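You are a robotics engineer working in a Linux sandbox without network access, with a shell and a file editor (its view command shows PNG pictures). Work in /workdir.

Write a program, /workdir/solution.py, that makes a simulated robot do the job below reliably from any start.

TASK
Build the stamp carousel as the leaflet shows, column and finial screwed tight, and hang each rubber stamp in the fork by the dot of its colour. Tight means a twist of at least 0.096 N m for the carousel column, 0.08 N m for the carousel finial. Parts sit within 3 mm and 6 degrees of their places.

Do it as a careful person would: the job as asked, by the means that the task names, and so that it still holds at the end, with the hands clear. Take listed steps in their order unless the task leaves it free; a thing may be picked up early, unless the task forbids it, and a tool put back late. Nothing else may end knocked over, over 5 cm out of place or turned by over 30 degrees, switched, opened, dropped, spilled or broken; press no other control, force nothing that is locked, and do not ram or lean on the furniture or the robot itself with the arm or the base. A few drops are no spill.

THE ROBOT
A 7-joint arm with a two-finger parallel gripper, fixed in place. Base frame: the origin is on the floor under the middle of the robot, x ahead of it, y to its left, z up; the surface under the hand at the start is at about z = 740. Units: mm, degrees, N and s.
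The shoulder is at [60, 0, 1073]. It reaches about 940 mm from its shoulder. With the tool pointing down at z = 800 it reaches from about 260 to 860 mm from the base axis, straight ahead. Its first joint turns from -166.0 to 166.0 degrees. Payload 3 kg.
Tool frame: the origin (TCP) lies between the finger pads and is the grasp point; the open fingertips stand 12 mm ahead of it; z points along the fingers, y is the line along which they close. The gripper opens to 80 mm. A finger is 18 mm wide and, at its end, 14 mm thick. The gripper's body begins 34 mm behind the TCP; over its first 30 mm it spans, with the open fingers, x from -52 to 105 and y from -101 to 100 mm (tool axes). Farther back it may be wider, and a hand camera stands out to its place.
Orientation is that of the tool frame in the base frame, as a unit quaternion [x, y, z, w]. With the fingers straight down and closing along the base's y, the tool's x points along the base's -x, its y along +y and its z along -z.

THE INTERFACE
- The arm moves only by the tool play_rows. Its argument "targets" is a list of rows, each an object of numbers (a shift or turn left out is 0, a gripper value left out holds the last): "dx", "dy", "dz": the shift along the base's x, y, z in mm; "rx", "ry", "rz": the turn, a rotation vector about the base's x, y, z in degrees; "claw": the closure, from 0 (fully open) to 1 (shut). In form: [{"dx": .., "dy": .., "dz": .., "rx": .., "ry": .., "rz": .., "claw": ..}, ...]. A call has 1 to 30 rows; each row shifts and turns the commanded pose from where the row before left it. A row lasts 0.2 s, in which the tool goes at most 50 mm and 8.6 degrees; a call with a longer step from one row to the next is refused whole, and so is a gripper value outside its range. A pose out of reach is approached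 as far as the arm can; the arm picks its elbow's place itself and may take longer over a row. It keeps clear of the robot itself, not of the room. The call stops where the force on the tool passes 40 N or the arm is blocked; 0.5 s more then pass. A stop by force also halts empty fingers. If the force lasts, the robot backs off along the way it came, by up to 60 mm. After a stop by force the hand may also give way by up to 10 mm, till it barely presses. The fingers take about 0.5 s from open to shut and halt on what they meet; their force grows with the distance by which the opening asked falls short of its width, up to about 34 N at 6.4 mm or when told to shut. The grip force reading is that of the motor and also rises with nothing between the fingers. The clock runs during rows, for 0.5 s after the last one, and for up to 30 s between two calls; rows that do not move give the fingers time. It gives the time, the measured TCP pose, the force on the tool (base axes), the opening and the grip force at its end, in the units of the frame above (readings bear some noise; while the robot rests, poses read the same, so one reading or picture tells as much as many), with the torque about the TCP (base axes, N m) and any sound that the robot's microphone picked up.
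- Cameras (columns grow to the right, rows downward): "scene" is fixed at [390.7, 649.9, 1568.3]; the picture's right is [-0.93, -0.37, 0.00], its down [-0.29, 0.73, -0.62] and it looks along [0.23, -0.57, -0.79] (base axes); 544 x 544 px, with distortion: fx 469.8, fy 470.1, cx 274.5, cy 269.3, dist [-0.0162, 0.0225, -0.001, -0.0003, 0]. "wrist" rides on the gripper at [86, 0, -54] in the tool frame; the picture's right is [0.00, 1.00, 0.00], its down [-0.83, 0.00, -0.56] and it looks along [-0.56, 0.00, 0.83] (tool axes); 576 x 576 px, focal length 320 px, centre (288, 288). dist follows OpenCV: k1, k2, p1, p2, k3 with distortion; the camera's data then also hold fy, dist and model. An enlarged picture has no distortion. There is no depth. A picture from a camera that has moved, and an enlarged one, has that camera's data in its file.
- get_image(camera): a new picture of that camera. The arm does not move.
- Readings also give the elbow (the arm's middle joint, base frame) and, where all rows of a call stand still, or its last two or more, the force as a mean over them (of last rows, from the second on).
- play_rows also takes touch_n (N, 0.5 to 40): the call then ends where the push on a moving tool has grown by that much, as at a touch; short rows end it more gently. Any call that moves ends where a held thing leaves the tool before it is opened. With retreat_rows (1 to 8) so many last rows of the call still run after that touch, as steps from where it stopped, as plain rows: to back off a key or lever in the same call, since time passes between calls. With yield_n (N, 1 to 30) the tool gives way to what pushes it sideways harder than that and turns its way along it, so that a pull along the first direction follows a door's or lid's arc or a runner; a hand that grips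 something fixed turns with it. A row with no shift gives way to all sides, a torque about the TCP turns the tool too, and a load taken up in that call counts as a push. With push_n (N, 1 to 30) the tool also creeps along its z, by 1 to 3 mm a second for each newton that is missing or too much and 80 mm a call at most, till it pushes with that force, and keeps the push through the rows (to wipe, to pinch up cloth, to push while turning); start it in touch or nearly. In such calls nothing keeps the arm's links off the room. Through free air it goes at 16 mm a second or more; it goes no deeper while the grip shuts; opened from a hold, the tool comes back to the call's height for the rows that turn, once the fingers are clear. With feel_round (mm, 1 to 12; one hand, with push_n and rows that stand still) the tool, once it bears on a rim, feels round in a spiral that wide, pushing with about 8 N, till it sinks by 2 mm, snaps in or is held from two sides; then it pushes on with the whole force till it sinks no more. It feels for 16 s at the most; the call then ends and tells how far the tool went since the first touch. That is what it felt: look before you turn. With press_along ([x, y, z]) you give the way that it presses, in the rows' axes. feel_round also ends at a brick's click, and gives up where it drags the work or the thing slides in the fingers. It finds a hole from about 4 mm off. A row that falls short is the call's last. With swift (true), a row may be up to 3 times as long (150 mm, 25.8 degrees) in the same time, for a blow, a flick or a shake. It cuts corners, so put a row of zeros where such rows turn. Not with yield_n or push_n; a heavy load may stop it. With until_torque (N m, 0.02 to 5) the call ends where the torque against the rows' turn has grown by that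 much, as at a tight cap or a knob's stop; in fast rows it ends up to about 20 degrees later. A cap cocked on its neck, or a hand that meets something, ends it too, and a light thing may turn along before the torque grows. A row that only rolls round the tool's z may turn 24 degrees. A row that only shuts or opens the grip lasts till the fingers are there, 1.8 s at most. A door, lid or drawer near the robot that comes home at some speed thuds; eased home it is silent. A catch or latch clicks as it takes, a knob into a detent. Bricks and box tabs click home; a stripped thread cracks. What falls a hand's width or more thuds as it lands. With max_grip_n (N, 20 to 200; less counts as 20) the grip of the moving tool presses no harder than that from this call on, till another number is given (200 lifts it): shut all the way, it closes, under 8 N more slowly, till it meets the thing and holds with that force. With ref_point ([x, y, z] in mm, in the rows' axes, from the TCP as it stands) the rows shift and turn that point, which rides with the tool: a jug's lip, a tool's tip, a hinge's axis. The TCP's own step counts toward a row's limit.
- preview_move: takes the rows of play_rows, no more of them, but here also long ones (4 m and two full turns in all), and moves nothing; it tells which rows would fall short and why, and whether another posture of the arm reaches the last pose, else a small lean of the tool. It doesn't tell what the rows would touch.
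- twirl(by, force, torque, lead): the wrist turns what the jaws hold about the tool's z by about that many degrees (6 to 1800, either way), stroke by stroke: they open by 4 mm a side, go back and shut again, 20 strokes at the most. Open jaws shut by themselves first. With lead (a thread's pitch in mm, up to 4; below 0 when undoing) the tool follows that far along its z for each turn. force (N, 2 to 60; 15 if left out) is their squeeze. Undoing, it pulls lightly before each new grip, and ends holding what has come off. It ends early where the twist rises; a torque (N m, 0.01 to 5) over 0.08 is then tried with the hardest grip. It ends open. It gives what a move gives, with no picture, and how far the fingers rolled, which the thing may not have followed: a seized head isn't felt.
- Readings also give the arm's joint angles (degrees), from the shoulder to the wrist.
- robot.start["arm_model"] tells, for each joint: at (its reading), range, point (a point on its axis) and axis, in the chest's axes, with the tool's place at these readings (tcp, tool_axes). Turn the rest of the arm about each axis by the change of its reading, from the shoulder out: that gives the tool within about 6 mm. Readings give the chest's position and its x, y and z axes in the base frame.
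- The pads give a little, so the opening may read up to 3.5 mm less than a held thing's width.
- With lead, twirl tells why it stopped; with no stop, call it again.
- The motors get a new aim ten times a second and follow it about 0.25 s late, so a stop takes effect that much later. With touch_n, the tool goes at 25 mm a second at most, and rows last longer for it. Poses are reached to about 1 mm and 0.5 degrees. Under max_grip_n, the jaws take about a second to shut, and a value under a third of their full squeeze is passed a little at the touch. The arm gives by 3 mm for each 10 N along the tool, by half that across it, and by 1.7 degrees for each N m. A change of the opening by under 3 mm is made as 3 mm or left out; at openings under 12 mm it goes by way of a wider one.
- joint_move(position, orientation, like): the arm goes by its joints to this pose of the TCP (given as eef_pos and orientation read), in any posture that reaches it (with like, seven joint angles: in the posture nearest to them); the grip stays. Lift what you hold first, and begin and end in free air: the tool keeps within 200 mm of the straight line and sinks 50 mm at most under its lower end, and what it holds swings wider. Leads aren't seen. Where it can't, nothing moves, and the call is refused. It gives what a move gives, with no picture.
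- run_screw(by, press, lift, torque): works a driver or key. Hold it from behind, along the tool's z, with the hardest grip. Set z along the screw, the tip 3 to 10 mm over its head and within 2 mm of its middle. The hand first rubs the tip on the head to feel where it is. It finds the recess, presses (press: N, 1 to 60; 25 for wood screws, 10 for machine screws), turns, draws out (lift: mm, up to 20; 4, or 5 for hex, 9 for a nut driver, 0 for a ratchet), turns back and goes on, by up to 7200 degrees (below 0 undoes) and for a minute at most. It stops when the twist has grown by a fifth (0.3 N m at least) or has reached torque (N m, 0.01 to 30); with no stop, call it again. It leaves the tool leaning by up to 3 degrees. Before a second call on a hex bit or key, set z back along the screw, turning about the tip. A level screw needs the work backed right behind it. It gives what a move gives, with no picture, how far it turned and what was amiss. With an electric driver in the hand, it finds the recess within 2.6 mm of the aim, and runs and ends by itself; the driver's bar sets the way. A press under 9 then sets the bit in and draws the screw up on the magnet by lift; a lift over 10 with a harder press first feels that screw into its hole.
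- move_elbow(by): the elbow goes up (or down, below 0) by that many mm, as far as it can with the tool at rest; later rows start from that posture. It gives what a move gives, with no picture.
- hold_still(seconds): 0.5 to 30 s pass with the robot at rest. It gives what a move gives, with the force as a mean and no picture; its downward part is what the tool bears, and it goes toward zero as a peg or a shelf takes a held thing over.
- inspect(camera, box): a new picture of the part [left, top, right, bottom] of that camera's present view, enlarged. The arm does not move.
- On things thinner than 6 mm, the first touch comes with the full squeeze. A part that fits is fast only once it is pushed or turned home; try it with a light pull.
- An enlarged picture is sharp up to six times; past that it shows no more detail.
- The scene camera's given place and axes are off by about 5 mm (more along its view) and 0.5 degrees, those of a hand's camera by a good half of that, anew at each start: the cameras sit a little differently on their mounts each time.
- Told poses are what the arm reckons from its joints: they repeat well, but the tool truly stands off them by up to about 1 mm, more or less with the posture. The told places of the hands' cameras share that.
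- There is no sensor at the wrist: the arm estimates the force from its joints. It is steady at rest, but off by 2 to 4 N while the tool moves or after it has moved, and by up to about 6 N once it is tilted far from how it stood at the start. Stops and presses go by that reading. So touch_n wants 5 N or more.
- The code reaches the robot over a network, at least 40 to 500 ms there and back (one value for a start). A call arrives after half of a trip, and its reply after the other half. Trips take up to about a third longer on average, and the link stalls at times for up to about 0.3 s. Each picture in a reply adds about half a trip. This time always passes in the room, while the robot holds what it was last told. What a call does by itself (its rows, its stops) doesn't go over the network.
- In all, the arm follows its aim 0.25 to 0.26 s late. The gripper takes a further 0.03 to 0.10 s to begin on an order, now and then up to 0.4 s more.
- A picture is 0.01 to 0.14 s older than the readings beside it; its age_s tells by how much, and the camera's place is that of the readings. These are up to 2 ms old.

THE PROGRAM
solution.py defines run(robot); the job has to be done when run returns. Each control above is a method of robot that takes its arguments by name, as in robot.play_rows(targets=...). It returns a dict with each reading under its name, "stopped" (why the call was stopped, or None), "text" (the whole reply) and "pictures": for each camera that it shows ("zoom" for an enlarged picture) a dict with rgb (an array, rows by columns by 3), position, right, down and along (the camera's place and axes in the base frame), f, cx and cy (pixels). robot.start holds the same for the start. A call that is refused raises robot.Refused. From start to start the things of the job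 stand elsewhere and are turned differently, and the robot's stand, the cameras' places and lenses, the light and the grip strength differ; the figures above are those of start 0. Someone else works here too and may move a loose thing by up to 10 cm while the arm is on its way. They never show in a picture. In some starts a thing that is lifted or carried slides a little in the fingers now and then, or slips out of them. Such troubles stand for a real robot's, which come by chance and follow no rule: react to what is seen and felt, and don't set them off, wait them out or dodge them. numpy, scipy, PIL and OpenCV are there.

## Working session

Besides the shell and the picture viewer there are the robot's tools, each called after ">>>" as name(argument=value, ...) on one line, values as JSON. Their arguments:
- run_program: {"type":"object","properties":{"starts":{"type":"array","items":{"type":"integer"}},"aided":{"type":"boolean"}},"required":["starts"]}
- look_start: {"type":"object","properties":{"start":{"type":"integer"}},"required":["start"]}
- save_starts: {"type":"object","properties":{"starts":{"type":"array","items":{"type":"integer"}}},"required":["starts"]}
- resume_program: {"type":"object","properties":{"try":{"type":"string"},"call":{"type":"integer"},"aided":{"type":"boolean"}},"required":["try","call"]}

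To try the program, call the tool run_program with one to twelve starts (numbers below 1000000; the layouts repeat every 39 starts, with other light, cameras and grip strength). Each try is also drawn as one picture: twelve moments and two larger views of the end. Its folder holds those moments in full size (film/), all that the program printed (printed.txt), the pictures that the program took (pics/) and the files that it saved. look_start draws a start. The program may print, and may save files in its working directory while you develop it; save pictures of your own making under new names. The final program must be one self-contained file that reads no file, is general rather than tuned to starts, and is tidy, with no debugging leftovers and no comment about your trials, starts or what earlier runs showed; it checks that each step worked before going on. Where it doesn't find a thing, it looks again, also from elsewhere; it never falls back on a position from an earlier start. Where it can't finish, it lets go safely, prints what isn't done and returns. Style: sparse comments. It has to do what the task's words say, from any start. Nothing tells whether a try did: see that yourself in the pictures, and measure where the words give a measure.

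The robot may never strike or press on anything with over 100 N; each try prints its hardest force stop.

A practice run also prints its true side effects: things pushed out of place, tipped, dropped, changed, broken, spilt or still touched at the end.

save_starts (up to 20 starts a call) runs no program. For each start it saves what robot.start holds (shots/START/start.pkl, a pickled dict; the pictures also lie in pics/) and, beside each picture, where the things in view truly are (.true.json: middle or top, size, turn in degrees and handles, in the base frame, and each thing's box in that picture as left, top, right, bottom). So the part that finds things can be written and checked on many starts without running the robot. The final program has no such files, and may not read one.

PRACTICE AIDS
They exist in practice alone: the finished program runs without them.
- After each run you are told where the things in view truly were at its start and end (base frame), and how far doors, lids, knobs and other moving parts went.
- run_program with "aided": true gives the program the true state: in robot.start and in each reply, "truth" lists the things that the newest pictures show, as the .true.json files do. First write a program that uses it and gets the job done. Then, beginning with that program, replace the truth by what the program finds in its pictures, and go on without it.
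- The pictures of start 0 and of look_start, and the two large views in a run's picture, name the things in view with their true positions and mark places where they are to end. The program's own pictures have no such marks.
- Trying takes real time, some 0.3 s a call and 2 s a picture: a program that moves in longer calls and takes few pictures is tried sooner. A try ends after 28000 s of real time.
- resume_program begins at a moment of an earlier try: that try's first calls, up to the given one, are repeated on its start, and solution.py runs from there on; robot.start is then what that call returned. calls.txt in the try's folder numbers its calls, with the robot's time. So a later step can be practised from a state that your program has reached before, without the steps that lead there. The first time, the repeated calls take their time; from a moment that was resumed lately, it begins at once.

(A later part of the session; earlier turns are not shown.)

```bash
cd /workdir && cat dev/mk.sh && wc -l src/*.py solution.py && ls runs | tail -15
```

```text
#!/bin/bash
# mk.sh [exp file]: dev build with recorder;  mk.sh final: clean build
cd /workdir
if [ "$1" = final ]; then cat src/*.py | grep -v '#D$' > solution.py; else cat src/*.py ${1:+dev/$1} dev/rec.py > solution.py; fi
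python3 -m py_compile solution.py && rm -rf __pycache__
   244 src/a_base.py
   178 src/b_arm.py
   437 src/c_vision.py
   431 src/d_cell.py
   465 src/e_handle.py
   442 src/f_job.py
  2295 solution.py
  4492 total
046_start122
046_start38
046_start58
047_start118
047_start124
047_start125
047_start126
047_start127
047_start128
047_start129
047_start130
047_start131
047_start132
047_start133
047_start134
```

```bash
cd /workdir && cat src/a_base.py src/b_arm.py
```

```text
"""Builds the stamp carousel and hangs the stamps. Units: mm, degrees, N."""
import contextlib
import copy
import functools
import itertools
import typing

import cv2
import numpy as np
from scipy.ndimage import gaussian_filter1d
from scipy.optimize import linear_sum_assignment
from scipy.spatial.transform import Rotation

X, Y, Z = np.eye(3)
DOWN = np.diag([-1.0, 1.0, -1.0])


def turn(axis, degrees=1.0):
    return cv2.Rodrigues(np.radians(np.asarray(axis, float) * degrees))[0]


def rotvec(R):
    return np.degrees(Rotation.from_matrix(R).as_rotvec())


def norm(v):
    return float(np.linalg.norm(v))


def unit(v):
    return np.asarray(v, float) / max(norm(v), 1e-9)


def flat(v):
    return np.array([v[0], v[1], 0.0])


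def heading(degrees):
    return np.array([np.cos(np.radians(degrees)), np.sin(np.radians(degrees)), 0.0])


def bearing(v):
    return float(np.degrees(np.arctan2(v[1], v[0])))


def wrap(degrees):
    return (degrees + 180.0) % 360.0 - 180.0


def swing(a, b):
    """The shortest rotation that takes direction a to direction b."""
    axis = np.cross(a, b)
    return turn(unit(axis), np.degrees(np.arctan2(norm(axis), a @ b)))


def tool(facing, lean=0.0):
    """Fingers down, camera looking along `facing`, fingertips swung that way by `lean`."""
    return turn(Z, facing) @ turn(Y, -lean) @ DOWN


def lathe(profile, at=(0, 0), sides=36):
    angles = np.linspace(0, 2 * np.pi, sides, endpoint=False)
    return np.vstack([np.c_[at[0] + r * np.cos(angles), at[1] + r * np.sin(angles), np.full(sides, z)]
                      for r, z in profile])


def cuboid(xs, ys, zs):
    return np.array(list(itertools.product(xs, ys, zs)), float)


def ring(radius, height, count=8, phase=0.0):
    return [radius * heading(phase + 360 * i / count) + height * Z for i in range(count)]


# The hand, in the tool frame. Finger shapes are for the +y finger of shut jaws.
LENS = np.array([86.0, 0.0, -53.6])
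LENS_AXES = turn(Y, -34.22) @ np.array([Y, -X, Z]).T
FINGER_SHAPES = [cuboid((-9.5, 9.5), (0, 14.5), (-7, 12.5)),
                 np.vstack([cuboid((-10, 10), (7, 15), (-6,)), cuboid((-12, 12), (8, 26), (-24, -36))])]
PALM_FACE = cuboid((-18, 18), (-100, 100), (-60, -34))
FINGER_BALLS = np.array([(x, y, z, 4.0) for x in (-5, 5) for y, z in
                         ((4, 8), (10, 8), (4, -2), (10, -2), (14, -11), (18, -18), (21, -25), (21, -32))])
HAND_BALLS = np.array([(0, y, z, r) for y in range(-84, 85, 14) for z, r in ((-53, 20), (-76, 24), (-100, 24))]
                      + [(-43, y, z, 11) for y in (-9, 9) for z in (-54, -65, -76)]
                      + [(95, 0, -66, 22), (72, 0, -76, 10), (56, 0, -83, 10), (40, 0, -90, 10)]
                      + [(0, 0, z, 48) for z in (-135, -165, -200, -235)]
                      + [(*v, 26) for v in ring(66, -130)], float)
LEVERS = np.array([2, 2, 2, 2, 1, 1, 1])  # how much each joint moves the hand

# Log brightness, log red over blue and log greenness, each less that of the table top.
PAINTS = {"white": (0.65, 0.23, 0.02), "black": (-0.7, 0.31, -0.04), "yellow": (0.15, 1.55, 0.52),
          "orange": (-0.15, 1.52, 0.04), "red": (-0.3, 1.32, -0.47), "brown": (-0.45, 0.7, -0.05),
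          "pink": (0.35, 0.5, -0.37), "purple": (-0.2, -0.03, -0.58), "blue": (-0.15, -0.72, -0.16),
          "green": (-0.28, 0.19, 0.6)}
TONES = dict(PAINTS, beech=(-0.05, 0.8, 0.04), walnut=(-0.42, 0.7, -0.11), brass=(0.0, 0.95, 0.15),
             iron=(-0.5, 0.28, -0.01), steel=(0.05, 0.26, 0.01), paper=(0.6, 0.36, 0.05))
BLENDS = {"dot": tuple(PAINTS), "vivid": ("yellow", "orange", "red", "pink", "purple", "blue", "green")}
GREY = np.float32([0.25, 0.0])

STUD_TOP, BOSS_TOP = 42.0, 28.0
COLUMN_LENGTH, FLANGE_TOP, SPINDLE_TOP = 150.6, 100.0, 139.6
PLATE, HUB_TOP, COLLAR_HEIGHT = 3.6, 29.5, 8.5
DOT_RADIUS, SEAT_RADIUS, RIM_RADIUS = 58.0, 81.5, 104.0
KNOB_BASE = 46.2
CLEAR_HEIGHT = 85.0  # over the tops of standing stamps
LIFT = 9.0  # of a knob over the wheel, to pass the bumps of its fork
HANDY, TURN_RANGE = 20, (-45, 95)  # bearings of a fork, from the wheel's near side, that suit the wrist
TIME_LIMIT = 7000.0

# Convex pieces as (stuff, corners); later ones are drawn over earlier ones.
SHAPES = {
    "foot": [("iron", lathe([(65.7, 1.8), (65.7, 5.7), (63.7, 8.6)], sides=72)),
             ("steel", lathe([(4, BOSS_TOP), (4, 39), (2.8, STUD_TOP)]))],
    "column": [("walnut", lathe([(15.9, 0), (15.9, 5), (11.35, 10)])),
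               ("walnut", lathe([(11.35, 10), (11.35, 87.6)])),
               ("walnut", lathe([(11.35, 87.6), (17.85, 95.8), (17.85, FLANGE_TOP)])),
               ("steel", lathe([(4.9, FLANGE_TOP), (4.9, 138.3), (4.3, SPINDLE_TOP)])),
               ("steel", lathe([(2.8, SPINDLE_TOP), (2.8, 149.3), (1.5, COLUMN_LENGTH)]))],
    "wheel": [("dot", lathe([(9.47, PLATE)], at)) for at in ring(DOT_RADIUS, 0, 10)]
             + [("steel", lathe([(14, PLATE), (14, 27.4), (13, HUB_TOP)])), ("hole", lathe([(5.28, HUB_TOP)]))],
    "collar": [("brass", lathe([(11.9, 7.6), (11.6, 8.3)])), ("hole", lathe([(5.34, 7.7)]))],
    "collar on edge": [("brass", lathe([(11.7, 0.2), (11.7, 8.2)]))],
    "finial": [("walnut", lathe([(10.5, 0), (12.35, 1.6), (12.45, 15.4), (10.4, 21.9), (4.9, 28), (1, 29.9)]))],
    "stamp": [("beech", cuboid((-18.8, 18.8), (-8.8, 8.8), (2.5, 15.1))),
              ("paint", lathe([(6.45, 15.1), (4.47, 18.1)])), ("paint", lathe([(4.47, 18), (4.47, 46)])),
              ("paint", lathe([(9, 44.5), (11.95, 49.2), (11.97, 63.3), (9, 69.4), (0.5, 71.3)]))],
    "leaflet": [("paper", np.array([(x, y, z) for x, z in ((0, 2), (150, 266)) for y in (-212, 212)], float))],
}
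# Cylinders (radius, bottom, top), some drawn out along x and y, that enclose each kind of part.
SOLIDS = {
    "foot": [(66, 0, 10), (42, 0, 16), (21, 0, BOSS_TOP), (4, 0, STUD_TOP)],
    "column": [(16, 0, 9), (11.5, 0, 90), (18, 90, FLANGE_TOP), (5, 0, COLUMN_LENGTH)],
    "wheel": [(RIM_RADIUS, 0, PLATE), (14, 0, HUB_TOP)],
    "collar": [(12, 0, COLLAR_HEIGHT)],
    "finial": [(12.5, 0, 30)],
    "stamp": [(2, 0, 15, 17, 7), (6, 0, 45), (12, 45, 72)],
}
# Ways of resting on the table: attitude, height of the origin, period of the yaw.
RESTS = {
    "foot": [(np.eye(3), 0, 0)],
    "column": [(turn(Y, 88.3), 14.5, 360), (np.eye(3), 0, 0)],
    "wheel": [(np.eye(3), 0, 36)],
    "collar": [(np.eye(3), 0, 0), (turn(Y, 90), 11.5, 180)],
    "finial": [(np.eye(3), 0, 0), (turn(Y, 90), 12.4, 360)],
    "stamp": [(np.eye(3), 0, 180), (turn(Y, 86) @ turn(Z, 90), 8.7, 360), (turn(Y, 98), 19, 360)],
    "leaflet": [(np.eye(3), 0, 360)],
}
# From what tilt a part that is let go still rocks on to its base.
ROCKS = {"finial": 20, "stamp": 10}
# Where each kind is gripped: height of the pads' middle, and the diameter there.
GRIPS = {"column": (120, 9.8), "wheel": (20, 28), "collar": (4, 24), "finial": (9, 25), "stamp": (59, 24)}
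# Points where a part's colour should show (weight over 0) or should not (under 0).
MARKS = {
    "foot": [("iron", v, 1) for v in ring(50, 11) + ring(30, 16, 4)] + [("table", v, 1) for v in ring(82, 0, 12)],
    "column": [("walnut", z * Z, 1) for z in (8, 25, 42, 59, 76, 93)] + [("steel", z * Z, 0.5) for z in (112, 130)]
              + [("walnut", v, -0.5) for v in cuboid((0,), (-26, 26), (20, 50, 80))]
              + [("walnut", z * Z, -0.5) for z in (-18, 125)],
    "wheel": [("vivid", v, 1) for v in ring(DOT_RADIUS, PLATE, 10)]
             + [("vivid", v, -0.5) for v in ring(DOT_RADIUS, PLATE, 10, 18) + ring(86, PLATE, 10, 18)],
    "collar": [("brass", v, 1) for v in ring(8.5, 8)] + [("brass", v, -1) for v in ring(19, 8)],
    "collar on edge": [("brass", v, 1) for v in ring(8.5, 4)]
                      + [("brass", v, -0.7) for v in cuboid((5,), (-8, 8), (-13, 21))]
                      + [("brass", v, -0.7) for v in cuboid((5,), (-22, 22), (4,))],
    "finial": [("walnut", v, 1) for v in ring(5, 15, 4)] + [("walnut", v, -0.5) for v in ring(23, 15)],
    "stamp": [("paint", v, 1) for v in ring(5, 58, 4)] + [("paint", v, -0.5) for v in ring(25, 58)]
             + [("beech", v, 0.7) for v in cuboid((-13, 13), (0,), (12,))],
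    "leaflet": [("paper", np.array([0.57 * z, y, z]), 1) for z in (10, 45) for y in (-196, -150, -25, 25, 150, 196)]
               + [("paper", np.array([-18.0, y, 0]), -1) for y in (-196, -100, 0, 100, 196)]
               + [("paper", np.array([0.57 * z, y, z]), -1) for z in (10, 45) for y in (-230, 230)],
}


class Trouble(Exception):
    """A step did not go as planned and may be tried again."""


class NoWay(Trouble):
    """A pose cannot be reached; nothing has moved."""


class Part:
    def __init__(self, kind, colour=None):
        self.kind, self.colour = kind, colour
        self.name = f"{colour} {kind}" if colour else kind
        self.p, self.R = None, np.eye(3)
        self.fitted, self.lost_near, self.failed_grips = False, None, []
        self.label_known = False  # once it is, a stamp's label is on its +y side

    def at(self, p, R=None):
        other = copy.copy(self)
        other.p, other.R = np.array(p, float), self.R if R is None else R
        return other

    def forget(self, near=None):
        self.lost_near = near if near is not None else self.lost_near if self.p is None else self.middle
        self.p, self.fitted, self.label_known = None, False, False

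    def world(self, local):
        return self.p + np.asarray(local, float) @ self.R.T

    @property
    def upright(self):
        return self.R[2, 2] > 0.8

    @property
    def plumb(self):
        return self.R[2, 2] > 0.99

    @property
    def middle(self):
        return self.world(Z * max(points[:, 2].max() for _, points in SHAPES[self.kind]) / 2)

    @property
    def lowest(self):
        return self.hull_points()[:, 2].min()

    @property
    def form(self):
        return "collar on edge" if self.kind == "collar" and not self.upright else self.kind

    def pieces(self):
        return [(self.colour if stuff == "paint" else stuff, self.world(points)) for stuff, points in SHAPES[self.form]]

    def distance(self, points):
        local = (points - self.p) @ self.R
        x, y, z = local.T
        if self.kind == "leaflet":
            return np.max([0.492 * z - 0.871 * x - 4, abs(y) - 218, z - 270, x - 200], axis=0)
        gaps = [np.stack([np.hypot(*np.maximum(abs(local[:, :2]) - (drawn or 0), 0).T) - r,
                          np.maximum(low - z, z - high)]) for r, low, high, *drawn in SOLIDS[self.kind]]
        return np.min([np.linalg.norm(np.maximum(g, 0), axis=0) + np.minimum(g.max(0), 0) for g in gaps], axis=0)

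    def hull_points(self):
        return self.world(hull_points(self.kind))


@functools.cache
def hull_points(kind):
    points = []
    for r, low, high, *drawn in SOLIDS[kind]:
        wall = [(r, z) for z in np.linspace(low, high, 2 + int((high - low) / 20))]
        circles = lathe(wall + [(inner, low) for inner in np.arange(r - 22, 20, -22)], sides=8 + 4 * int(r / 12))
        points.append(circles + np.sign(circles.round(3)) * ([*drawn, 0] if drawn else 0))
    return np.vstack(points)


class Arm:
    """Kinematics of the arm, from the model that the robot gives at the start."""

    def __init__(self, start):
        model = start["arm_model"]
        axes = np.array(start["chest axes"], float).T
        origin = np.array(start["chest position"], float)
        self.zero = np.array(model["at"], float)
        self.low, self.high = np.array(model["range"], float).T + [[6], [-6]]
        self.low[3] = 30.0  # the elbow is straight just short of this
        self.mid_roll = (self.low[6] + self.high[6]) / 2
        self.points = np.array(model["point"], float) @ axes.T + origin
        self.axes = np.array([unit(axes @ a) for a in model["axis"]])
        self.tcp = axes @ model["tcp"] + origin
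        self.frame = Rotation.from_matrix(axes @ np.array(model["tool_axes"], float).T).as_matrix()
        self.base = flat(self.points[0])

    def forward(self, q):
        R, t, points, axes = np.eye(3), np.zeros(3), [], []
        for point, axis, angle in zip(self.points, self.axes, q - self.zero):
            points.append(R @ point + t)
            axes.append(R @ axis)
            R = R @ turn(axis, angle)
            t = points[-1] - R @ point
        return R @ self.tcp + t, R @ self.frame, np.array(points), np.array(axes)

    def solve(self, p, R, q, relax=0):
        """Joint angles near q for a tool pose, or None. For `relax` steps the elbow is drawn upright."""
        q = np.array(q, float)
        for i in range(40):
            tcp, frame, points, axes = self.forward(q)
            error = np.r_[(p - tcp) / 300, cv2.Rodrigues(R @ frame.T)[0].ravel()]
            if norm(error) < 1.5e-3 and i >= relax:
                return q
            J = np.vstack([np.cross(axes, tcp - points).T / 300, axes.T])
            error *= min(1, 0.4 / max(norm(error), 1e-9))
            pull = np.zeros(7)
            pull[2] = -0.8 * np.radians(q[2]) * (i < relax)
            for _ in range(2):
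                inverse = J.T @ np.linalg.inv(J @ J.T + 1e-3 * np.eye(6))
                step = np.degrees(inverse @ (error - J @ pull) + pull)
                stuck = (q + step < self.low) | (q + step > self.high)
                if not stuck.any():
                    break
                J[:, stuck] = 0
            q = np.clip(q + step * min(1, 25 / max(abs(step).max(), 1e-9)), self.low, self.high)
        return None

    def posture(self, p, R):
        """An elbow-up posture for a tool pose, or None."""
        if norm(p - 207 * R[:, 2] - self.points[0]) > 812:
            return None
        q = self.solve(p, R, [bearing(p - self.base), 15, 0, 115, 0, 50, self.mid_roll + self.roll(p, R)], relax=8)
        return q if q is not None and abs(q[2]) < 60 and q[3] > 37 and abs(q[4]) < 125 else None

    def roll(self, p, R):
        """How far the last joint is from the middle of its range, for a tool that points about down."""
        return wrap(bearing(p - self.base) - bearing(R[:, 1]) + 90 - self.mid_roll)

    def rolls_freely(self, *poses):
        """Whether the tool can go from pose to pose with the last joint clear of its stops."""
        rolls = np.array([self.roll(*pose) for pose in poses])
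        return abs(rolls).max() < self.high[6] - self.mid_roll and np.ptp(rolls) < 200

    def strain(self, q):
        """How awkward a posture is: small in the middle of the joints' ranges."""
        edges = np.minimum(q - self.low, self.high - q)
        return np.maximum(30 - edges, 0).sum() / 3 + abs(q[4]) / 15 + max(25 - q[5], 0) / 3

    def balls(self, q):
        """Balls (x, y, z, radius) that enclose the forearm and the wrist."""
        _, _, points, axes = self.forward(q)
        elbow, wrist = points[3], points[5]
        spine = [(*(wrist + share * (elbow - wrist)), 66) for share in np.linspace(0, 1, 7)]
        cheeks = [(*(wrist + share * (elbow - wrist) + side * axes[5]), 52) for side in (-70, 70) for share in (0, 0.2)]
        return np.array(spine + cheeks + [(*(wrist + points[6]) / 2, 62)])


class Hand:
    """The robot's controls, in absolute poses."""

    def __init__(self, robot):
        self.robot, self.arm, self.camera = robot, Arm(robot.start), Camera()
        self.still = True
        self.note(robot.start)

    def note(self, reply, aim=None):
        self.reply, self.stopped = reply, reply["stopped"]
        self.p, self.R = np.array(reply["eef_pos"], float), Rotation.from_quat(reply["orientation"]).as_matrix()
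        self.q, self.width = np.array(reply["joint angles"], float), reply["width"]
        self.force = np.array(reply["wrist_force"], float)
        miss = np.inf if aim is None or self.stopped else norm(aim[0] - self.p)
        self.aim = aim if miss < 2.5 else (self.p, self.R)
        return miss < 14

    def call(self, control, aim=None, **arguments):
        self.still = control == "hold_still"
        try:
            return self.note(getattr(self.robot, control)(**arguments), aim)
        except self.robot.Refused as refusal:
            raise Trouble(f"{control} was refused: {refusal}") from None

    def follow(self, poses, **options):
        for first in range(0, len(poses), 30):
            rows, (p, R) = [], self.aim
            for next_p, next_R in poses[first:first + 30]:
                change = np.r_[next_p - p, rotvec(next_R @ R.T)]
                rows.append(dict(zip(("dx", "dy", "dz", "rx", "ry", "rz"), change.tolist())))
                p, R = next_p, next_R
            if not self.call("play_rows", (p, R), targets=rows, **options):
                return False
        return True

    def line(self, p, R=None, speed=120, **options):
        start_p, start_R = self.aim
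        spin = rotvec((start_R if R is None else R) @ start_R.T)
        count = 1 + int(max(norm(p - start_p) / (0.2 * speed), norm(spin) / 7))
        steps = [0.4] + [1] * (count - 1) + [0.6, 0.25] if speed > 30 else [1] * count
        shares = np.cumsum(steps) / sum(steps)
        return self.follow([(start_p + s * (p - start_p), turn(s * spin) @ start_R) for s in shares], **options)

    def shift(self, by, speed=120, **options):
        return self.line(self.aim[0] + by, None, speed, **options)

    def orbit(self, centre, angle, rate=8):
        """Turns the tool about the upright line through `centre`."""
        start_p, start_R = self.aim
        steps = [0.25, 0.6] + [1] * (1 + int(abs(angle) / (0.2 * rate))) + [0.7, 0.4, 0.2]
        turns = [turn(Z, share * angle) for share in np.cumsum(steps) / sum(steps)]
        return self.follow([(centre + R @ (start_p - centre), R @ start_R) for R in turns])

    def joints(self, p, R, q):
        """Goes straight through joint space: in one move or, if that is refused, row by row."""
        try:
            return self.call("joint_move", (p, R), position=p.tolist(),
                             orientation=Rotation.from_matrix(R).as_quat().tolist(), like=q.tolist())
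        except Trouble:
            path = np.linspace(self.q, q, 3 + int(abs(q - self.q) @ LEVERS / 5))
            return self.follow([self.arm.forward(step)[:2] for step in path[1:-1]] + [(p, R)])

    def unwind(self):
        """Raises an elbow that has swung out, after rolling the tool away from its stop."""
        if abs(self.q[2]) > 45:
            away = turn(Z, 40 * np.sign(self.q[6] - self.arm.mid_roll))
            self.shift(50 * Z, 25, touch_n=10)
            self.line(self.aim[0], away @ self.aim[1], 25, touch_n=10)
            self.call("move_elbow", by=400)

    def jaws(self, width):
        self.call("play_rows", self.aim, targets=[{"claw": float(np.clip(1 - width / 80, 0, 1))}])

    def shut_on(self, diameter):
        self.jaws(0)
        return diameter - 4 < self.width < diameter + 2

    def come_to_rest(self):
        if not self.still:
            self.call("hold_still", self.aim, seconds=0.5)

    def picture(self):
        self.come_to_rest()
        return View(self.robot.get_image(camera="wrist")["pictures"]["wrist"], self.camera, self.width)

    def close_up(self, points, margin=10):
        """An enlarged picture that takes in the given points."""
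        self.come_to_rest()
        local = ((points - self.p) @ self.R - LENS) @ LENS_AXES
        depth = np.maximum(local[:, 2:], 30)
        uv, pad = 288 + 320 * local[:, :2] / depth, 320 * margin / depth
        low, high = np.clip((uv - pad).min(0), 0, 576), np.clip((uv + pad).max(0), 0, 576)
        half = int(np.clip((high - low).max() / 2, 56, 288))
        if half > 260:
            return self.picture()
        u, v = np.clip((low + high) / 2, half, 576 - half).astype(int).tolist()
        reply = self.robot.inspect(camera="wrist", box=[u - half, v - half, u + half, v + half])
        return View(reply["pictures"]["zoom"], self.camera, self.width)
```

```bash
cd /workdir && cat src/c_vision.py
```

```text
def sample(image, uv):
    points = np.asarray(uv, np.float32).reshape(-1, 2)
    count = len(points)
    points = np.vstack([points, np.zeros((512 - count % 512, 2), np.float32)]).reshape(-1, 512, 2)
    values = cv2.remap(image, points, None, cv2.INTER_LINEAR, borderMode=cv2.BORDER_REPLICATE)
    return values.reshape(-1, *image.shape[2:])[:count].reshape(*uv.shape[:-1], *image.shape[2:])


def log_tones(rgb):
    r, g, b = np.moveaxis(np.log(rgb + np.float32(4)), -1, 0)
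    return np.stack([(r + g + b) / 3, r - b, g - (r + b) / 2], -1)


def mismatch(tones, stuff, shade=0.0):
    """Squared distance of colours from a material's, with room for shade and sheen."""
    light, chroma = tones[..., 0], tones[..., 1:]
    if stuff == "table":
        return (np.maximum(abs(chroma[..., 0] + 0.06) - 0.15, 0) / 0.05) ** 2 + (chroma[..., 1] / 0.1) ** 2
    if stuff in BLENDS:
        return functools.reduce(np.minimum, (mismatch(tones, paint, shade) for paint in BLENDS[stuff]))
    own = np.float32(TONES[stuff][1:]) - GREY
    strength = np.clip((chroma - GREY) @ own / max(own @ own, 1e-6), 0.7, 1.3)
    off = ((chroma - GREY - strength[..., None] * own) ** 2).sum(-1) / (0.085 + 0.07 * norm(own)) ** 2
    sheen = 0.55 if stuff == "brass" else 0.25
    return off + (np.maximum(abs(light - TONES[stuff][0] + shade / 2) - sheen - shade / 2, 0) / 0.2) ** 2


def likeness(tones, stuff, shade=0.0):
    return np.exp(-0.5 * mismatch(tones, stuff, shade))


class Camera:
    """What is learnt about a camera: how it truly sits on its mount, and how the table looks to it."""

    def __init__(self):
        self.mount = np.zeros(6)
        self.table_tone = np.zeros(3, np.float32)

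    def balance(self, views):
        tones = np.vstack([log_tones(v.rgb[:v.size * 2 // 3:3, ::3]).reshape(-1, 3) for v in views])
        self.table_tone = np.median(tones[tones[:, 1] < np.percentile(tones[:, 1], 60)], axis=0)


class View:
    def __init__(self, picture, camera, width=None):
        self.rgb = np.ascontiguousarray(picture["rgb"], np.uint8)
        self.told = np.array(picture["position"], float)
        self.axes = Rotation.from_matrix(np.array([picture[k] for k in ("right", "down", "along")]).T).as_matrix()
        self.f, self.size = picture["f"], len(self.rgb)
        self.centre = np.array([picture["cx"], picture["cy"]]) - 0.5
        self.camera, self.width = camera, width
        self.hand_R = self.axes @ LENS_AXES.T
        self.hand_p = self.told - self.hand_R @ LENS
        r, g, b = np.moveaxis(np.float32(self.rgb), -1, 0)
        self.signal = np.dstack([(r + g + b) / 3, 1.5 * (r - b), 1.5 * (g - (r + b) / 2)])
        self.grains = {}

    @property
    def eye(self):
        return self.told + self.axes @ self.camera.mount[:3]

    @property
    def R(self):
        return self.axes @ turn(self.camera.mount[3:])

    def project(self, points):
        local = (points - self.eye) @ self.R
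        return self.centre + self.f * local[..., :2] / np.maximum(local[..., 2:], 1.0)

    def scale(self, point):
        return self.f / max((point - self.eye) @ self.R[:, 2], 1.0)

    def holds(self, uv, margin=3):
        return ((uv >= margin) & (uv <= np.array(self.rgb.shape[1::-1]) - 1 - margin)).all(-1)

    def tones(self, uv=None):
        return log_tones(self.rgb if uv is None else sample(self.rgb, uv)) - self.camera.table_tone

    def hand(self):
        if self.width is None:
            return []
        pieces = [(shape + Y * self.width / 2) * [1, side, 1] for shape in FINGER_SHAPES for side in (-1, 1)]
        return [Hull(self, self.hand_p + piece @ self.hand_R.T) for piece in pieces + [PALM_FACE]]

    def open_area(self, screens):
        """255 where the picture looks downward, past the hand and past the screens (convex sets of points)."""
        v, u = np.ogrid[:self.size, :self.rgb.shape[1]]
        right, down, along = self.R[2]
        area = 255 * np.uint8(right * (u - self.centre[0]) + down * (v - self.centre[1]) + along * self.f < 0)
        for hull in self.hand():
            cv2.fillConvexPoly(area, hull.corners.astype(np.int32), 0)
        area = cv2.erode(area, np.ones((17, 17), np.uint8))
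        for points in screens:
            if ((points - self.eye) @ self.R[:, 2]).min() > 10:
                cv2.fillConvexPoly(area, Hull(self, points).corners.astype(np.int32), 0)
        return cv2.erode(area, np.ones((5, 5), np.uint8))

    def grain(self, blur):
        """Edge direction (as a doubled angle) times edge strength, 0 to 1."""
        blur = round(2 * min(max(blur, 0.5), 6)) / 2
        if blur not in self.grains:
            smooth = cv2.GaussianBlur(self.signal, (0, 0), blur)
            gx, gy = (cv2.Sobel(smooth, cv2.CV_32F, *d) * ((blur + 0.7) / 8) for d in ((1, 0), (0, 1)))
            xx, yy, xy = (gx * gx).sum(2), (gy * gy).sum(2), (gx * gy).sum(2)
            total = xx + yy + (0.03 * smooth[..., 0] + 1.5) ** 2
            self.grains = {blur: np.dstack([(xx - yy) / total, 2 * xy / total])}
        return self.grains[blur]

    def edges(self, uv, normals, reach):
        """How far along its normal each point is from the nearest strong edge, and how sure that edge is."""
        step = max(0.5, reach / 14)
        count = int(reach / step) + 4
        steps = np.arange(-count, count + 1) * step
        across = np.array([-1, 0, 1])[:, None, None, None] * max(step, 0.8) * (normals[:, None, ::-1] * [1, -1])
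        profile = sample(self.signal, uv[:, None] + steps[:, None] * normals[:, None] + across).mean(0)
        profile = gaussian_filter1d(profile, 1.2, axis=1, mode="nearest")
        slope = np.linalg.norm(profile[:, 2:] - profile[:, :-2], axis=2)
        peaks = (slope[:, 1:-1] >= slope[:, :-2]) & (slope[:, 1:-1] > slope[:, 2:])
        floor = 0.02 * profile[:, count, :1] + 1.5
        merit = peaks * np.sqrt(np.maximum(slope[:, 1:-1] - floor, 0)) * np.exp(-(steps[2:-2] / reach) ** 2)
        best, rows = merit.argmax(1) + 1, np.arange(len(uv))
        left, middle, right = (slope[rows, best + k] for k in (-1, 0, 1))
        shift = np.clip(0.5 * (right - left) / np.maximum(2 * middle - left - right, 1e-6), -0.5, 0.5)
        sure = np.clip(middle / floor[:, 0] - 1, 0, 1) * (merit.max(1) > 0)
        return steps[best + 1] + shift * step, sure


class Hull:
    def __init__(self, view, points):
        uv = view.project(points)
        self.first = cv2.convexHull(uv.astype(np.float32), returnPoints=False).ravel()
        self.second = np.roll(self.first, -1)
        self.corners = uv[self.first]
        sides = uv[self.second] - self.corners
        self.lengths = np.maximum(np.linalg.norm(sides, axis=1), 1e-9)
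        self.normals = sides[:, ::-1] * [1, -1] / self.lengths[:, None]
        self.offsets = (self.normals * self.corners).sum(1)

    def outside(self, uv):
        return (uv @ self.normals.T - self.offsets).max(-1)


def outline(view, part, others=()):
    """Points on the part's visible edges, their outward normals in the picture, and the stuff inside them."""
    scale = view.scale(part.middle)
    spots, normals, stuffs = np.zeros((0, 3)), np.zeros((0, 2)), np.zeros(0, object)
    if scale > view.f / 40:
        return spots, normals, stuffs
    pieces = part.pieces()
    hulls = [Hull(view, points) for _, points in pieces]
    step = max(scale * (1.0 if len(pieces) < 5 else 2.0), 1.5, max(h.lengths.sum() for h in hulls) / 150)
    for i, (hull, (stuff, points)) in enumerate(zip(hulls, pieces)):
        ends = np.cumsum(hull.lengths)
        along = np.arange(step / 2, ends[-1], step)
        side = np.searchsorted(ends, along)
        share = ((ends[side] - along) / hull.lengths[side])[:, None]
        new = points[hull.first[side]] * share + points[hull.second[side]] * (1 - share)
        uv = view.project(new)
        keep = view.holds(uv)
        for j, other in enumerate(hulls):
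            if j > i or (j < i and pieces[j][0] == stuff):
                keep &= other.outside(uv + hull.normals[side] * 0.15 * scale) > 0
        spots, normals = np.vstack([spots, new[keep]]), np.vstack([normals, hull.normals[side][keep]])
        stuffs = np.r_[stuffs, [stuff] * keep.sum()]
    uv = view.project(spots)
    keep = np.ones(len(uv), bool)
    for hull in view.hand():
        keep &= hull.outside(uv) > 1 + 0.5 * scale
    sight = unit(part.middle - view.eye)
    for other in others:
        if other.kind == "wheel":
            local, eye = (spots - other.p) @ other.R, (view.eye - other.p) @ other.R
            crossing = local + (eye - local) * (-local[:, 2:] / np.maximum(eye[2] - local[:, 2:], 1))
            keep &= (eye[2] < 0) | (local[:, 2] > 0) | (np.hypot(*crossing.T[:2]) > RIM_RADIUS)
        offset = other.middle - part.middle
        if offset @ sight < 0 and norm(np.cross(offset, sight)) < 130:
            for _, points in other.pieces():
                keep &= Hull(view, points).outside(uv) > 1
    return spots[keep], normals[keep], stuffs[keep]


def seek(part, views, span, step, turns=(np.eye(3),), plane=(X, Y), pivot=None, others=(), floors=()):
    """Moves the part to the shift, turn and floor at which its outline lies best on the pictures' edges."""
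    ticks = np.arange(-round(span / step), round(span / step) + 1) * step
    shifts = np.array(list(itertools.product(ticks, ticks))) @ np.array(plane)
    pivot = part.middle if pivot is None else pivot
    best = (-1.0, part.p, part.R)
    for R, floor in itertools.product(turns, floors or [None]):
        trial = part.at(pivot + R @ (part.p - pivot), R @ part.R)
        if floor is not None:
            trial.p[2] += floor - trial.lowest
        total, count = np.zeros(len(shifts)), 10
        for view in views:
            spots, normals, _ = outline(view, trial, others)
            if len(spots):
                skip = 1 + len(spots) // 70
                (nx, ny), spots = normals[::skip].T, spots[::skip]
                grain = sample(view.grain(0.6 * step * view.scale(pivot)), view.project(spots + shifts[:, None]))
                total += skip * (grain[..., 0] @ (nx * nx - ny * ny) + grain[..., 1] @ (2 * nx * ny))
                count += skip * len(spots)
        if total.max() / count > best[0]:
            best = (total.max() / count, trial.p + shifts[total.argmax()], trial.R)
    _, part.p, part.R = best


def adjust(sightings, slack, reaches, frame=np.eye(3), others=(), camera=None):
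    """Fits the poses of (part, views) pairs to edges; with a camera, also its mount and the table's height."""
    spread = np.r_[np.tile(slack, len(sightings)), [4, 4, 5, 0.4, 0.4, 0.4, 1.0] if camera else np.zeros(7)] + 1e-4
    moved = np.zeros(len(spread))
    if camera:
        moved[-7:-1] = camera.mount
    for reach in reaches:
        H, b = np.diag(spread ** -2.0), -moved / spread ** 2
        for i, (part, views) in enumerate(sightings):
            slots = np.r_[6 * i:6 * i + 6, -7:0]
            for view in views:
                spots, normals, _ = outline(view, part, others)
                if len(spots) < 5:
                    continue
                uv, scale = view.project(spots), view.scale(part.middle)
                window = max(reach, 1.5 / scale)
                gaps, sure = view.edges(uv, normals, window * scale)
                gaps = gaps / scale
                g = np.stack([((view.project(spots + 0.01 * e) - uv) * normals).sum(1) for e in np.eye(3)], 1)
                g /= 0.01 * scale
                J = np.c_[g @ frame, np.radians(np.cross(spots - part.middle, g)) @ frame,
                          -g @ view.axes, -np.radians(np.cross(spots - view.eye, g)) @ view.axes, g[:, 2]]
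                weights = sure / (1 + (gaps / (0.35 * window)) ** 2) ** 2 / (0.3 ** 2 + (0.6 / scale) ** 2)
                H[np.ix_(slots, slots)] += J.T @ (J * weights[:, None])
                b[slots] += J.T @ (weights * gaps)
        change = np.linalg.solve(H, b)
        moved += change
        for (part, _), own in zip(sightings, change[:-7].reshape(-1, 6)):
            R, middle = turn(frame @ own[3:]), part.middle
            part.p, part.R = middle + R @ (part.p - middle) + frame @ own[:3] + change[-1] * Z, R @ part.R
        if camera:
            camera.mount = camera.mount + change[-7:-1]
    return moved[-1]


def agreement(part, views, others=()):
    """The share of the outline that lies on edges, and how well the colours just inside it match."""
    hits, colours = [np.zeros(8)], [np.zeros(3)]
    for view in views:
        spots, normals, stuffs = outline(view, part, others)
        if len(spots) < 5:
            continue
        uv, scale = view.project(spots), view.scale(part.middle)
        near = max(0.5 * scale, 0.9)
        gaps, sure = view.edges(uv, normals, 2 * near + 0.7)
        hits.append((gaps < near) * (gaps > -near - 0.7) * np.minimum(2 * sure, 1))  # blur eats into dark things
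        tones = view.tones(uv - normals * max(3 * scale, 2))
        for stuff in set(stuffs) - {"hole", "steel"}:
            colours.append(likeness(tones[stuffs == stuff], stuff, shade=0.6))
    return np.concatenate(hits).mean(), np.concatenate(colours).mean()


def settle(part, views, span, yaws=(0,), others=()):
    """Finds a part that rests within `span` of where it is thought to be."""
    step = max(span / 6, 0.8)
    seek(part, views, span, step, [turn(Z, yaw) for yaw in yaws], others=others)
    tip = 0 if part.upright else 1.5
    adjust([(part, views)], [5, 5, tip / 2, tip, tip, 10], [2 * step, 1.5, 1, 0.7, 0.6], others=others)
    return agreement(part, views, others)


def settle_wheel(wheel, views, fit, others):
    """Improves a poor fit of a wheel that has one side on something."""
    trial = wheel.at(wheel.p)
    if 0.2 < fit[0] < 0.88:
        adjust([(trial, views)], [5, 5, 6, 5, 5, 10], [5, 4, 3, 2, 1.5, 1, 0.7, 0.6], others=others)
        tilted = agreement(trial, views, others)
        if tilted[0] > fit[0] + 0.1:
            wheel.p, wheel.R, fit = trial.p, trial.R, tilted
    return fit


def settle_propped(part, views, floor, yaws, others):
    """Finds a part that leans or lies on something, near where it is thought to be."""
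    views = sorted(views, key=lambda view: -len(outline(view, part, others)[0]))[:4]
    tips = [turn((a, b, 0)) for a in range(-24, 25, 8) for b in range(-24, 25, 8) if np.hypot(a, b) < 28]
    for _ in range(2):
        seek(part, views, 21, 3, tips, others=others, floors=(floor, floor + 10, floor + 20))
        seek(part, views, 15, 3, [turn(part.R[:, 2] if part.upright else Z, yaw) for yaw in yaws], others=others)
        tips = [turn((a, b, 0)) for a in range(-12, 13, 4) for b in range(-12, 13, 4)]
    adjust([(part, views)], [8, 8, 8, 8, 8, 10], [6, 5, 4, 3, 2, 1.5, 1, 0.7, 0.6], others=others)
    return agreement(part, views, others) if part.lowest > floor - 3 else (0, 0)


def read_label(stamp, view):
    """Turns the stamp's frame so that its label is on the +y side, if the picture shows a long side."""
    sight = unit(view.eye - stamp.world(9 * Z)) @ stamp.R
    face = view.project(stamp.world(cuboid(np.linspace(-11, 11, 12), (8.8 * np.sign(sight[1]),), (7.5, 9, 10.5))))
    wood = view.project(stamp.world(cuboid((-16, -13, 13, 16), np.sign(sight[1]) * np.array([3, 6]), (15.1,))))
    if abs(sight[1]) < 0.25 or not view.holds(face).all():
        return
    light, warmth, _ = view.tones(face).T
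    paleness = np.median(view.tones(wood)[:, 1]) - np.median(warmth)
    pattern = np.percentile(light, 90) - np.percentile(light, 10)
    print("   label", stamp.name, round(paleness + pattern, 2), sight)  #D
    if (paleness + pattern > 0.42) != (sight[1] > 0):
        stamp.R = stamp.R @ turn(Z, 180)
    stamp.label_known = True


class Dots:
    """The colours of the wheel's dots, in the order of the wheel's frame."""

    def __init__(self, wheel, views):
        self.tones, _ = self.read(wheel, views)
        costs = np.array([np.sqrt(mismatch(self.tones, paint)) for paint in PAINTS])
        self.angles = dict(zip(PAINTS, 36.0 * linear_sum_assignment(costs)[1]))
        print("   dots", sorted(self.angles, key=self.angles.get))  #D

    @staticmethod
    def read(wheel, views, others=()):
        spots = wheel.world([[dot + v for v in ring(5, 0, 6)] for dot in ring(DOT_RADIUS, PLATE, 10)])
        samples = [[] for _ in spots]
        for view in views:
            uv = view.project(spots)
            seen = view.holds(uv)
            for hull in view.hand() + [Hull(view, points) for other in others for _, points in other.pieces()]:
                seen &= hull.outside(uv) > 2
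            for tones, mask, kept in zip(view.tones(uv), seen, samples):
                kept.extend(tones[mask])
        seen = np.array([len(kept) > 2 for kept in samples])
        return np.array([np.median(kept, axis=0) if kept else np.zeros(3) for kept in samples]), seen

    def align(self, wheel, views, others=()):
        """Turns the wheel's frame by whole forks till the colours are in their places."""
        tones, seen = self.read(wheel, views, others)
        if seen.sum() >= 4:
            costs = [np.linalg.norm((tones - np.roll(self.tones, k, 0))[seen] * [0.5, 1, 1], axis=1).mean()
                     for k in range(10)]
            if min(costs) < 0.7 * costs[0]:
                wheel.R = wheel.R @ turn(Z, 36 * np.argmin(costs))
                print("   realigned", np.round(costs, 2))  #D


class Chart:
    """Several views laid over each other on a grid across the table, at any height."""
    CELL = 3.0

    def __init__(self, views, table, low, high, screens=()):
        self.views, self.table = views, table
        self.low = np.array(low[:2], float)
        self.size = tuple(int((high[i] - low[i]) / self.CELL) for i in (0, 1))
        self.areas = [view.open_area(screens) for view in views]
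        self.maps, self.layers = {}, {}

    def overlay(self, images, height):
        total = np.zeros(self.size[::-1], np.float32)
        for view, image in zip(self.views, images):
            lens = np.array([[view.f, 0, view.centre[0]], [0, view.f, view.centre[1]], [0, 0, 1]])
            plane = np.c_[self.CELL * X, self.CELL * Y, np.r_[self.low, self.table + height] - view.eye]
            total += cv2.warpPerspective(image, lens @ view.R.T @ plane, self.size,
                                         flags=cv2.INTER_LINEAR | cv2.WARP_INVERSE_MAP)
        return total / 255

    def layer(self, stuff, height=0.0):
        height = 4 * round(height / 4)
        if (stuff, height) not in self.layers:
            if stuff not in self.maps:
                self.maps[stuff] = [np.uint8(likeness(v.tones(), stuff) * a) for v, a in zip(self.views, self.areas)]
            cover = self.overlay(self.areas, height)
            self.layers[stuff, height] = self.overlay(self.maps[stuff], height) / (cover + 0.3)
        return self.layers[stuff, height]

    def top(self):
        """Corners of the table top, as far as it is seen."""
        mask = cv2.morphologyEx((self.layer("table") > 0.45).astype(np.uint8), cv2.MORPH_OPEN, np.ones((5, 5)))
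        contours = cv2.findContours(mask, cv2.RETR_EXTERNAL, cv2.CHAIN_APPROX_SIMPLE)[0]
        if not contours:
            raise Trouble("the table top is not in view")
        return (cv2.convexHull(max(contours, key=cv2.contourArea))[:, 0] * self.CELL + self.low).astype(np.float32)

    def guesses(self, part, rest, vacant):
        """The likeliest poses, by colour, of a part that rests in a given way on a place that is `vacant`."""
        attitude, lift, period = rest
        marks, count = MARKS[part.at(Z, attitude).form], 7 if part.kind in ("collar", "finial") else 4
        yaws = np.arange(0, period, {36: 6, 180: 45, 360: 10}[period]) if period else [0]
        width, height = self.size
        best, best_yaw = np.full((height, width), -9, np.float32), np.zeros((height, width), np.float32)
        for yaw in yaws:
            score = np.zeros((height, width), np.float32)
            for stuff, spot, weight in marks:
                spot = turn(Z, yaw) @ attitude @ spot + lift * Z
                layer = self.layer(part.colour if stuff == "paint" else stuff, max(spot[2], 0))
                dx, dy = np.round(spot[:2] / self.CELL).astype(int)
                if abs(dx) < width and abs(dy) < height:
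                    score[max(-dy, 0):height - max(dy, 0), max(-dx, 0):width - max(dx, 0)] += (
                        weight * layer[max(dy, 0):height - max(-dy, 0), max(dx, 0):width - max(-dx, 0)])
            best_yaw[score > best] = yaw
            best = np.maximum(best, score)
        best /= sum(weight for _, _, weight in marks if weight > 0)
        found = []
        while len(found) < count and best.max() > max([0.08] + [0.5 * score for score, _ in found]):
            row, col = np.unravel_index(best.argmax(), best.shape)
            p = np.r_[self.low + self.CELL * np.array([col, row]), self.table + lift]
            guess = part.at(p, turn(Z, best_yaw[row, col]) @ attitude)
            if vacant(guess, 0):
                found.append((best[row, col], guess))
            cv2.circle(best, (int(col), int(row)), 7, -9, -1)
        return found

    def find(self, part, others, top, least=0.5, props=True):
        """The best-supported pose of the part that is within `top` and not taken by another, or None."""
        def vacant(trial, margin):
            return (cv2.pointPolygonTest(top, tuple(trial.middle[:2]), True) >= -5 * margin and all(
                other.distance(trial.middle[None])[0] + 12 * (other.kind == "leaflet") > margin for other in others))

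        self.maps, self.layers = {}, {}
        spans = {0: (0,), 36: range(-18, 18, 3), 180: range(-75, 91, 15), 360: range(-16, 17, 4)}
        guesses = [(score, guess, spans[rest[2]]) for rest in RESTS[part.kind]
                   for score, guess in self.guesses(part, rest, vacant)]
        guesses.sort(key=lambda item: -item[0])
        best, best_merit, best_edge = None, 0.0, 0.0
        for propped in (False, True):
            if propped and (best_edge > 0.7 or not props):
                break
            for score, guess, yaws in guesses[:4] if propped else guesses:
                if best_merit > score * 0.9 or (propped and score < 0.15):
                    break
                trial = guess.at(guess.p)
                if propped:
                    edge, colour = settle_propped(trial, self.views, self.table, yaws, others)
                    edge -= 0.12
                else:
                    edge, colour = settle(trial, self.views, 18 if part.kind == "leaflet" else 9, yaws, others)
                    if props and part.kind == "wheel":
                        edge, colour = settle_wheel(trial, self.views, (edge, colour), others)
                if propped: print("   propped", part.name, round(score, 2), round(edge, 2), round(colour, 2), trial.p, trial.R[:, 2], round(best_edge, 2))  #D
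                if edge > least and colour > 0.25 and vacant(trial, 2) and score * edge ** 2 > best_merit:
                    best, best_merit, best_edge = trial, score * edge ** 2, edge
        return best
```

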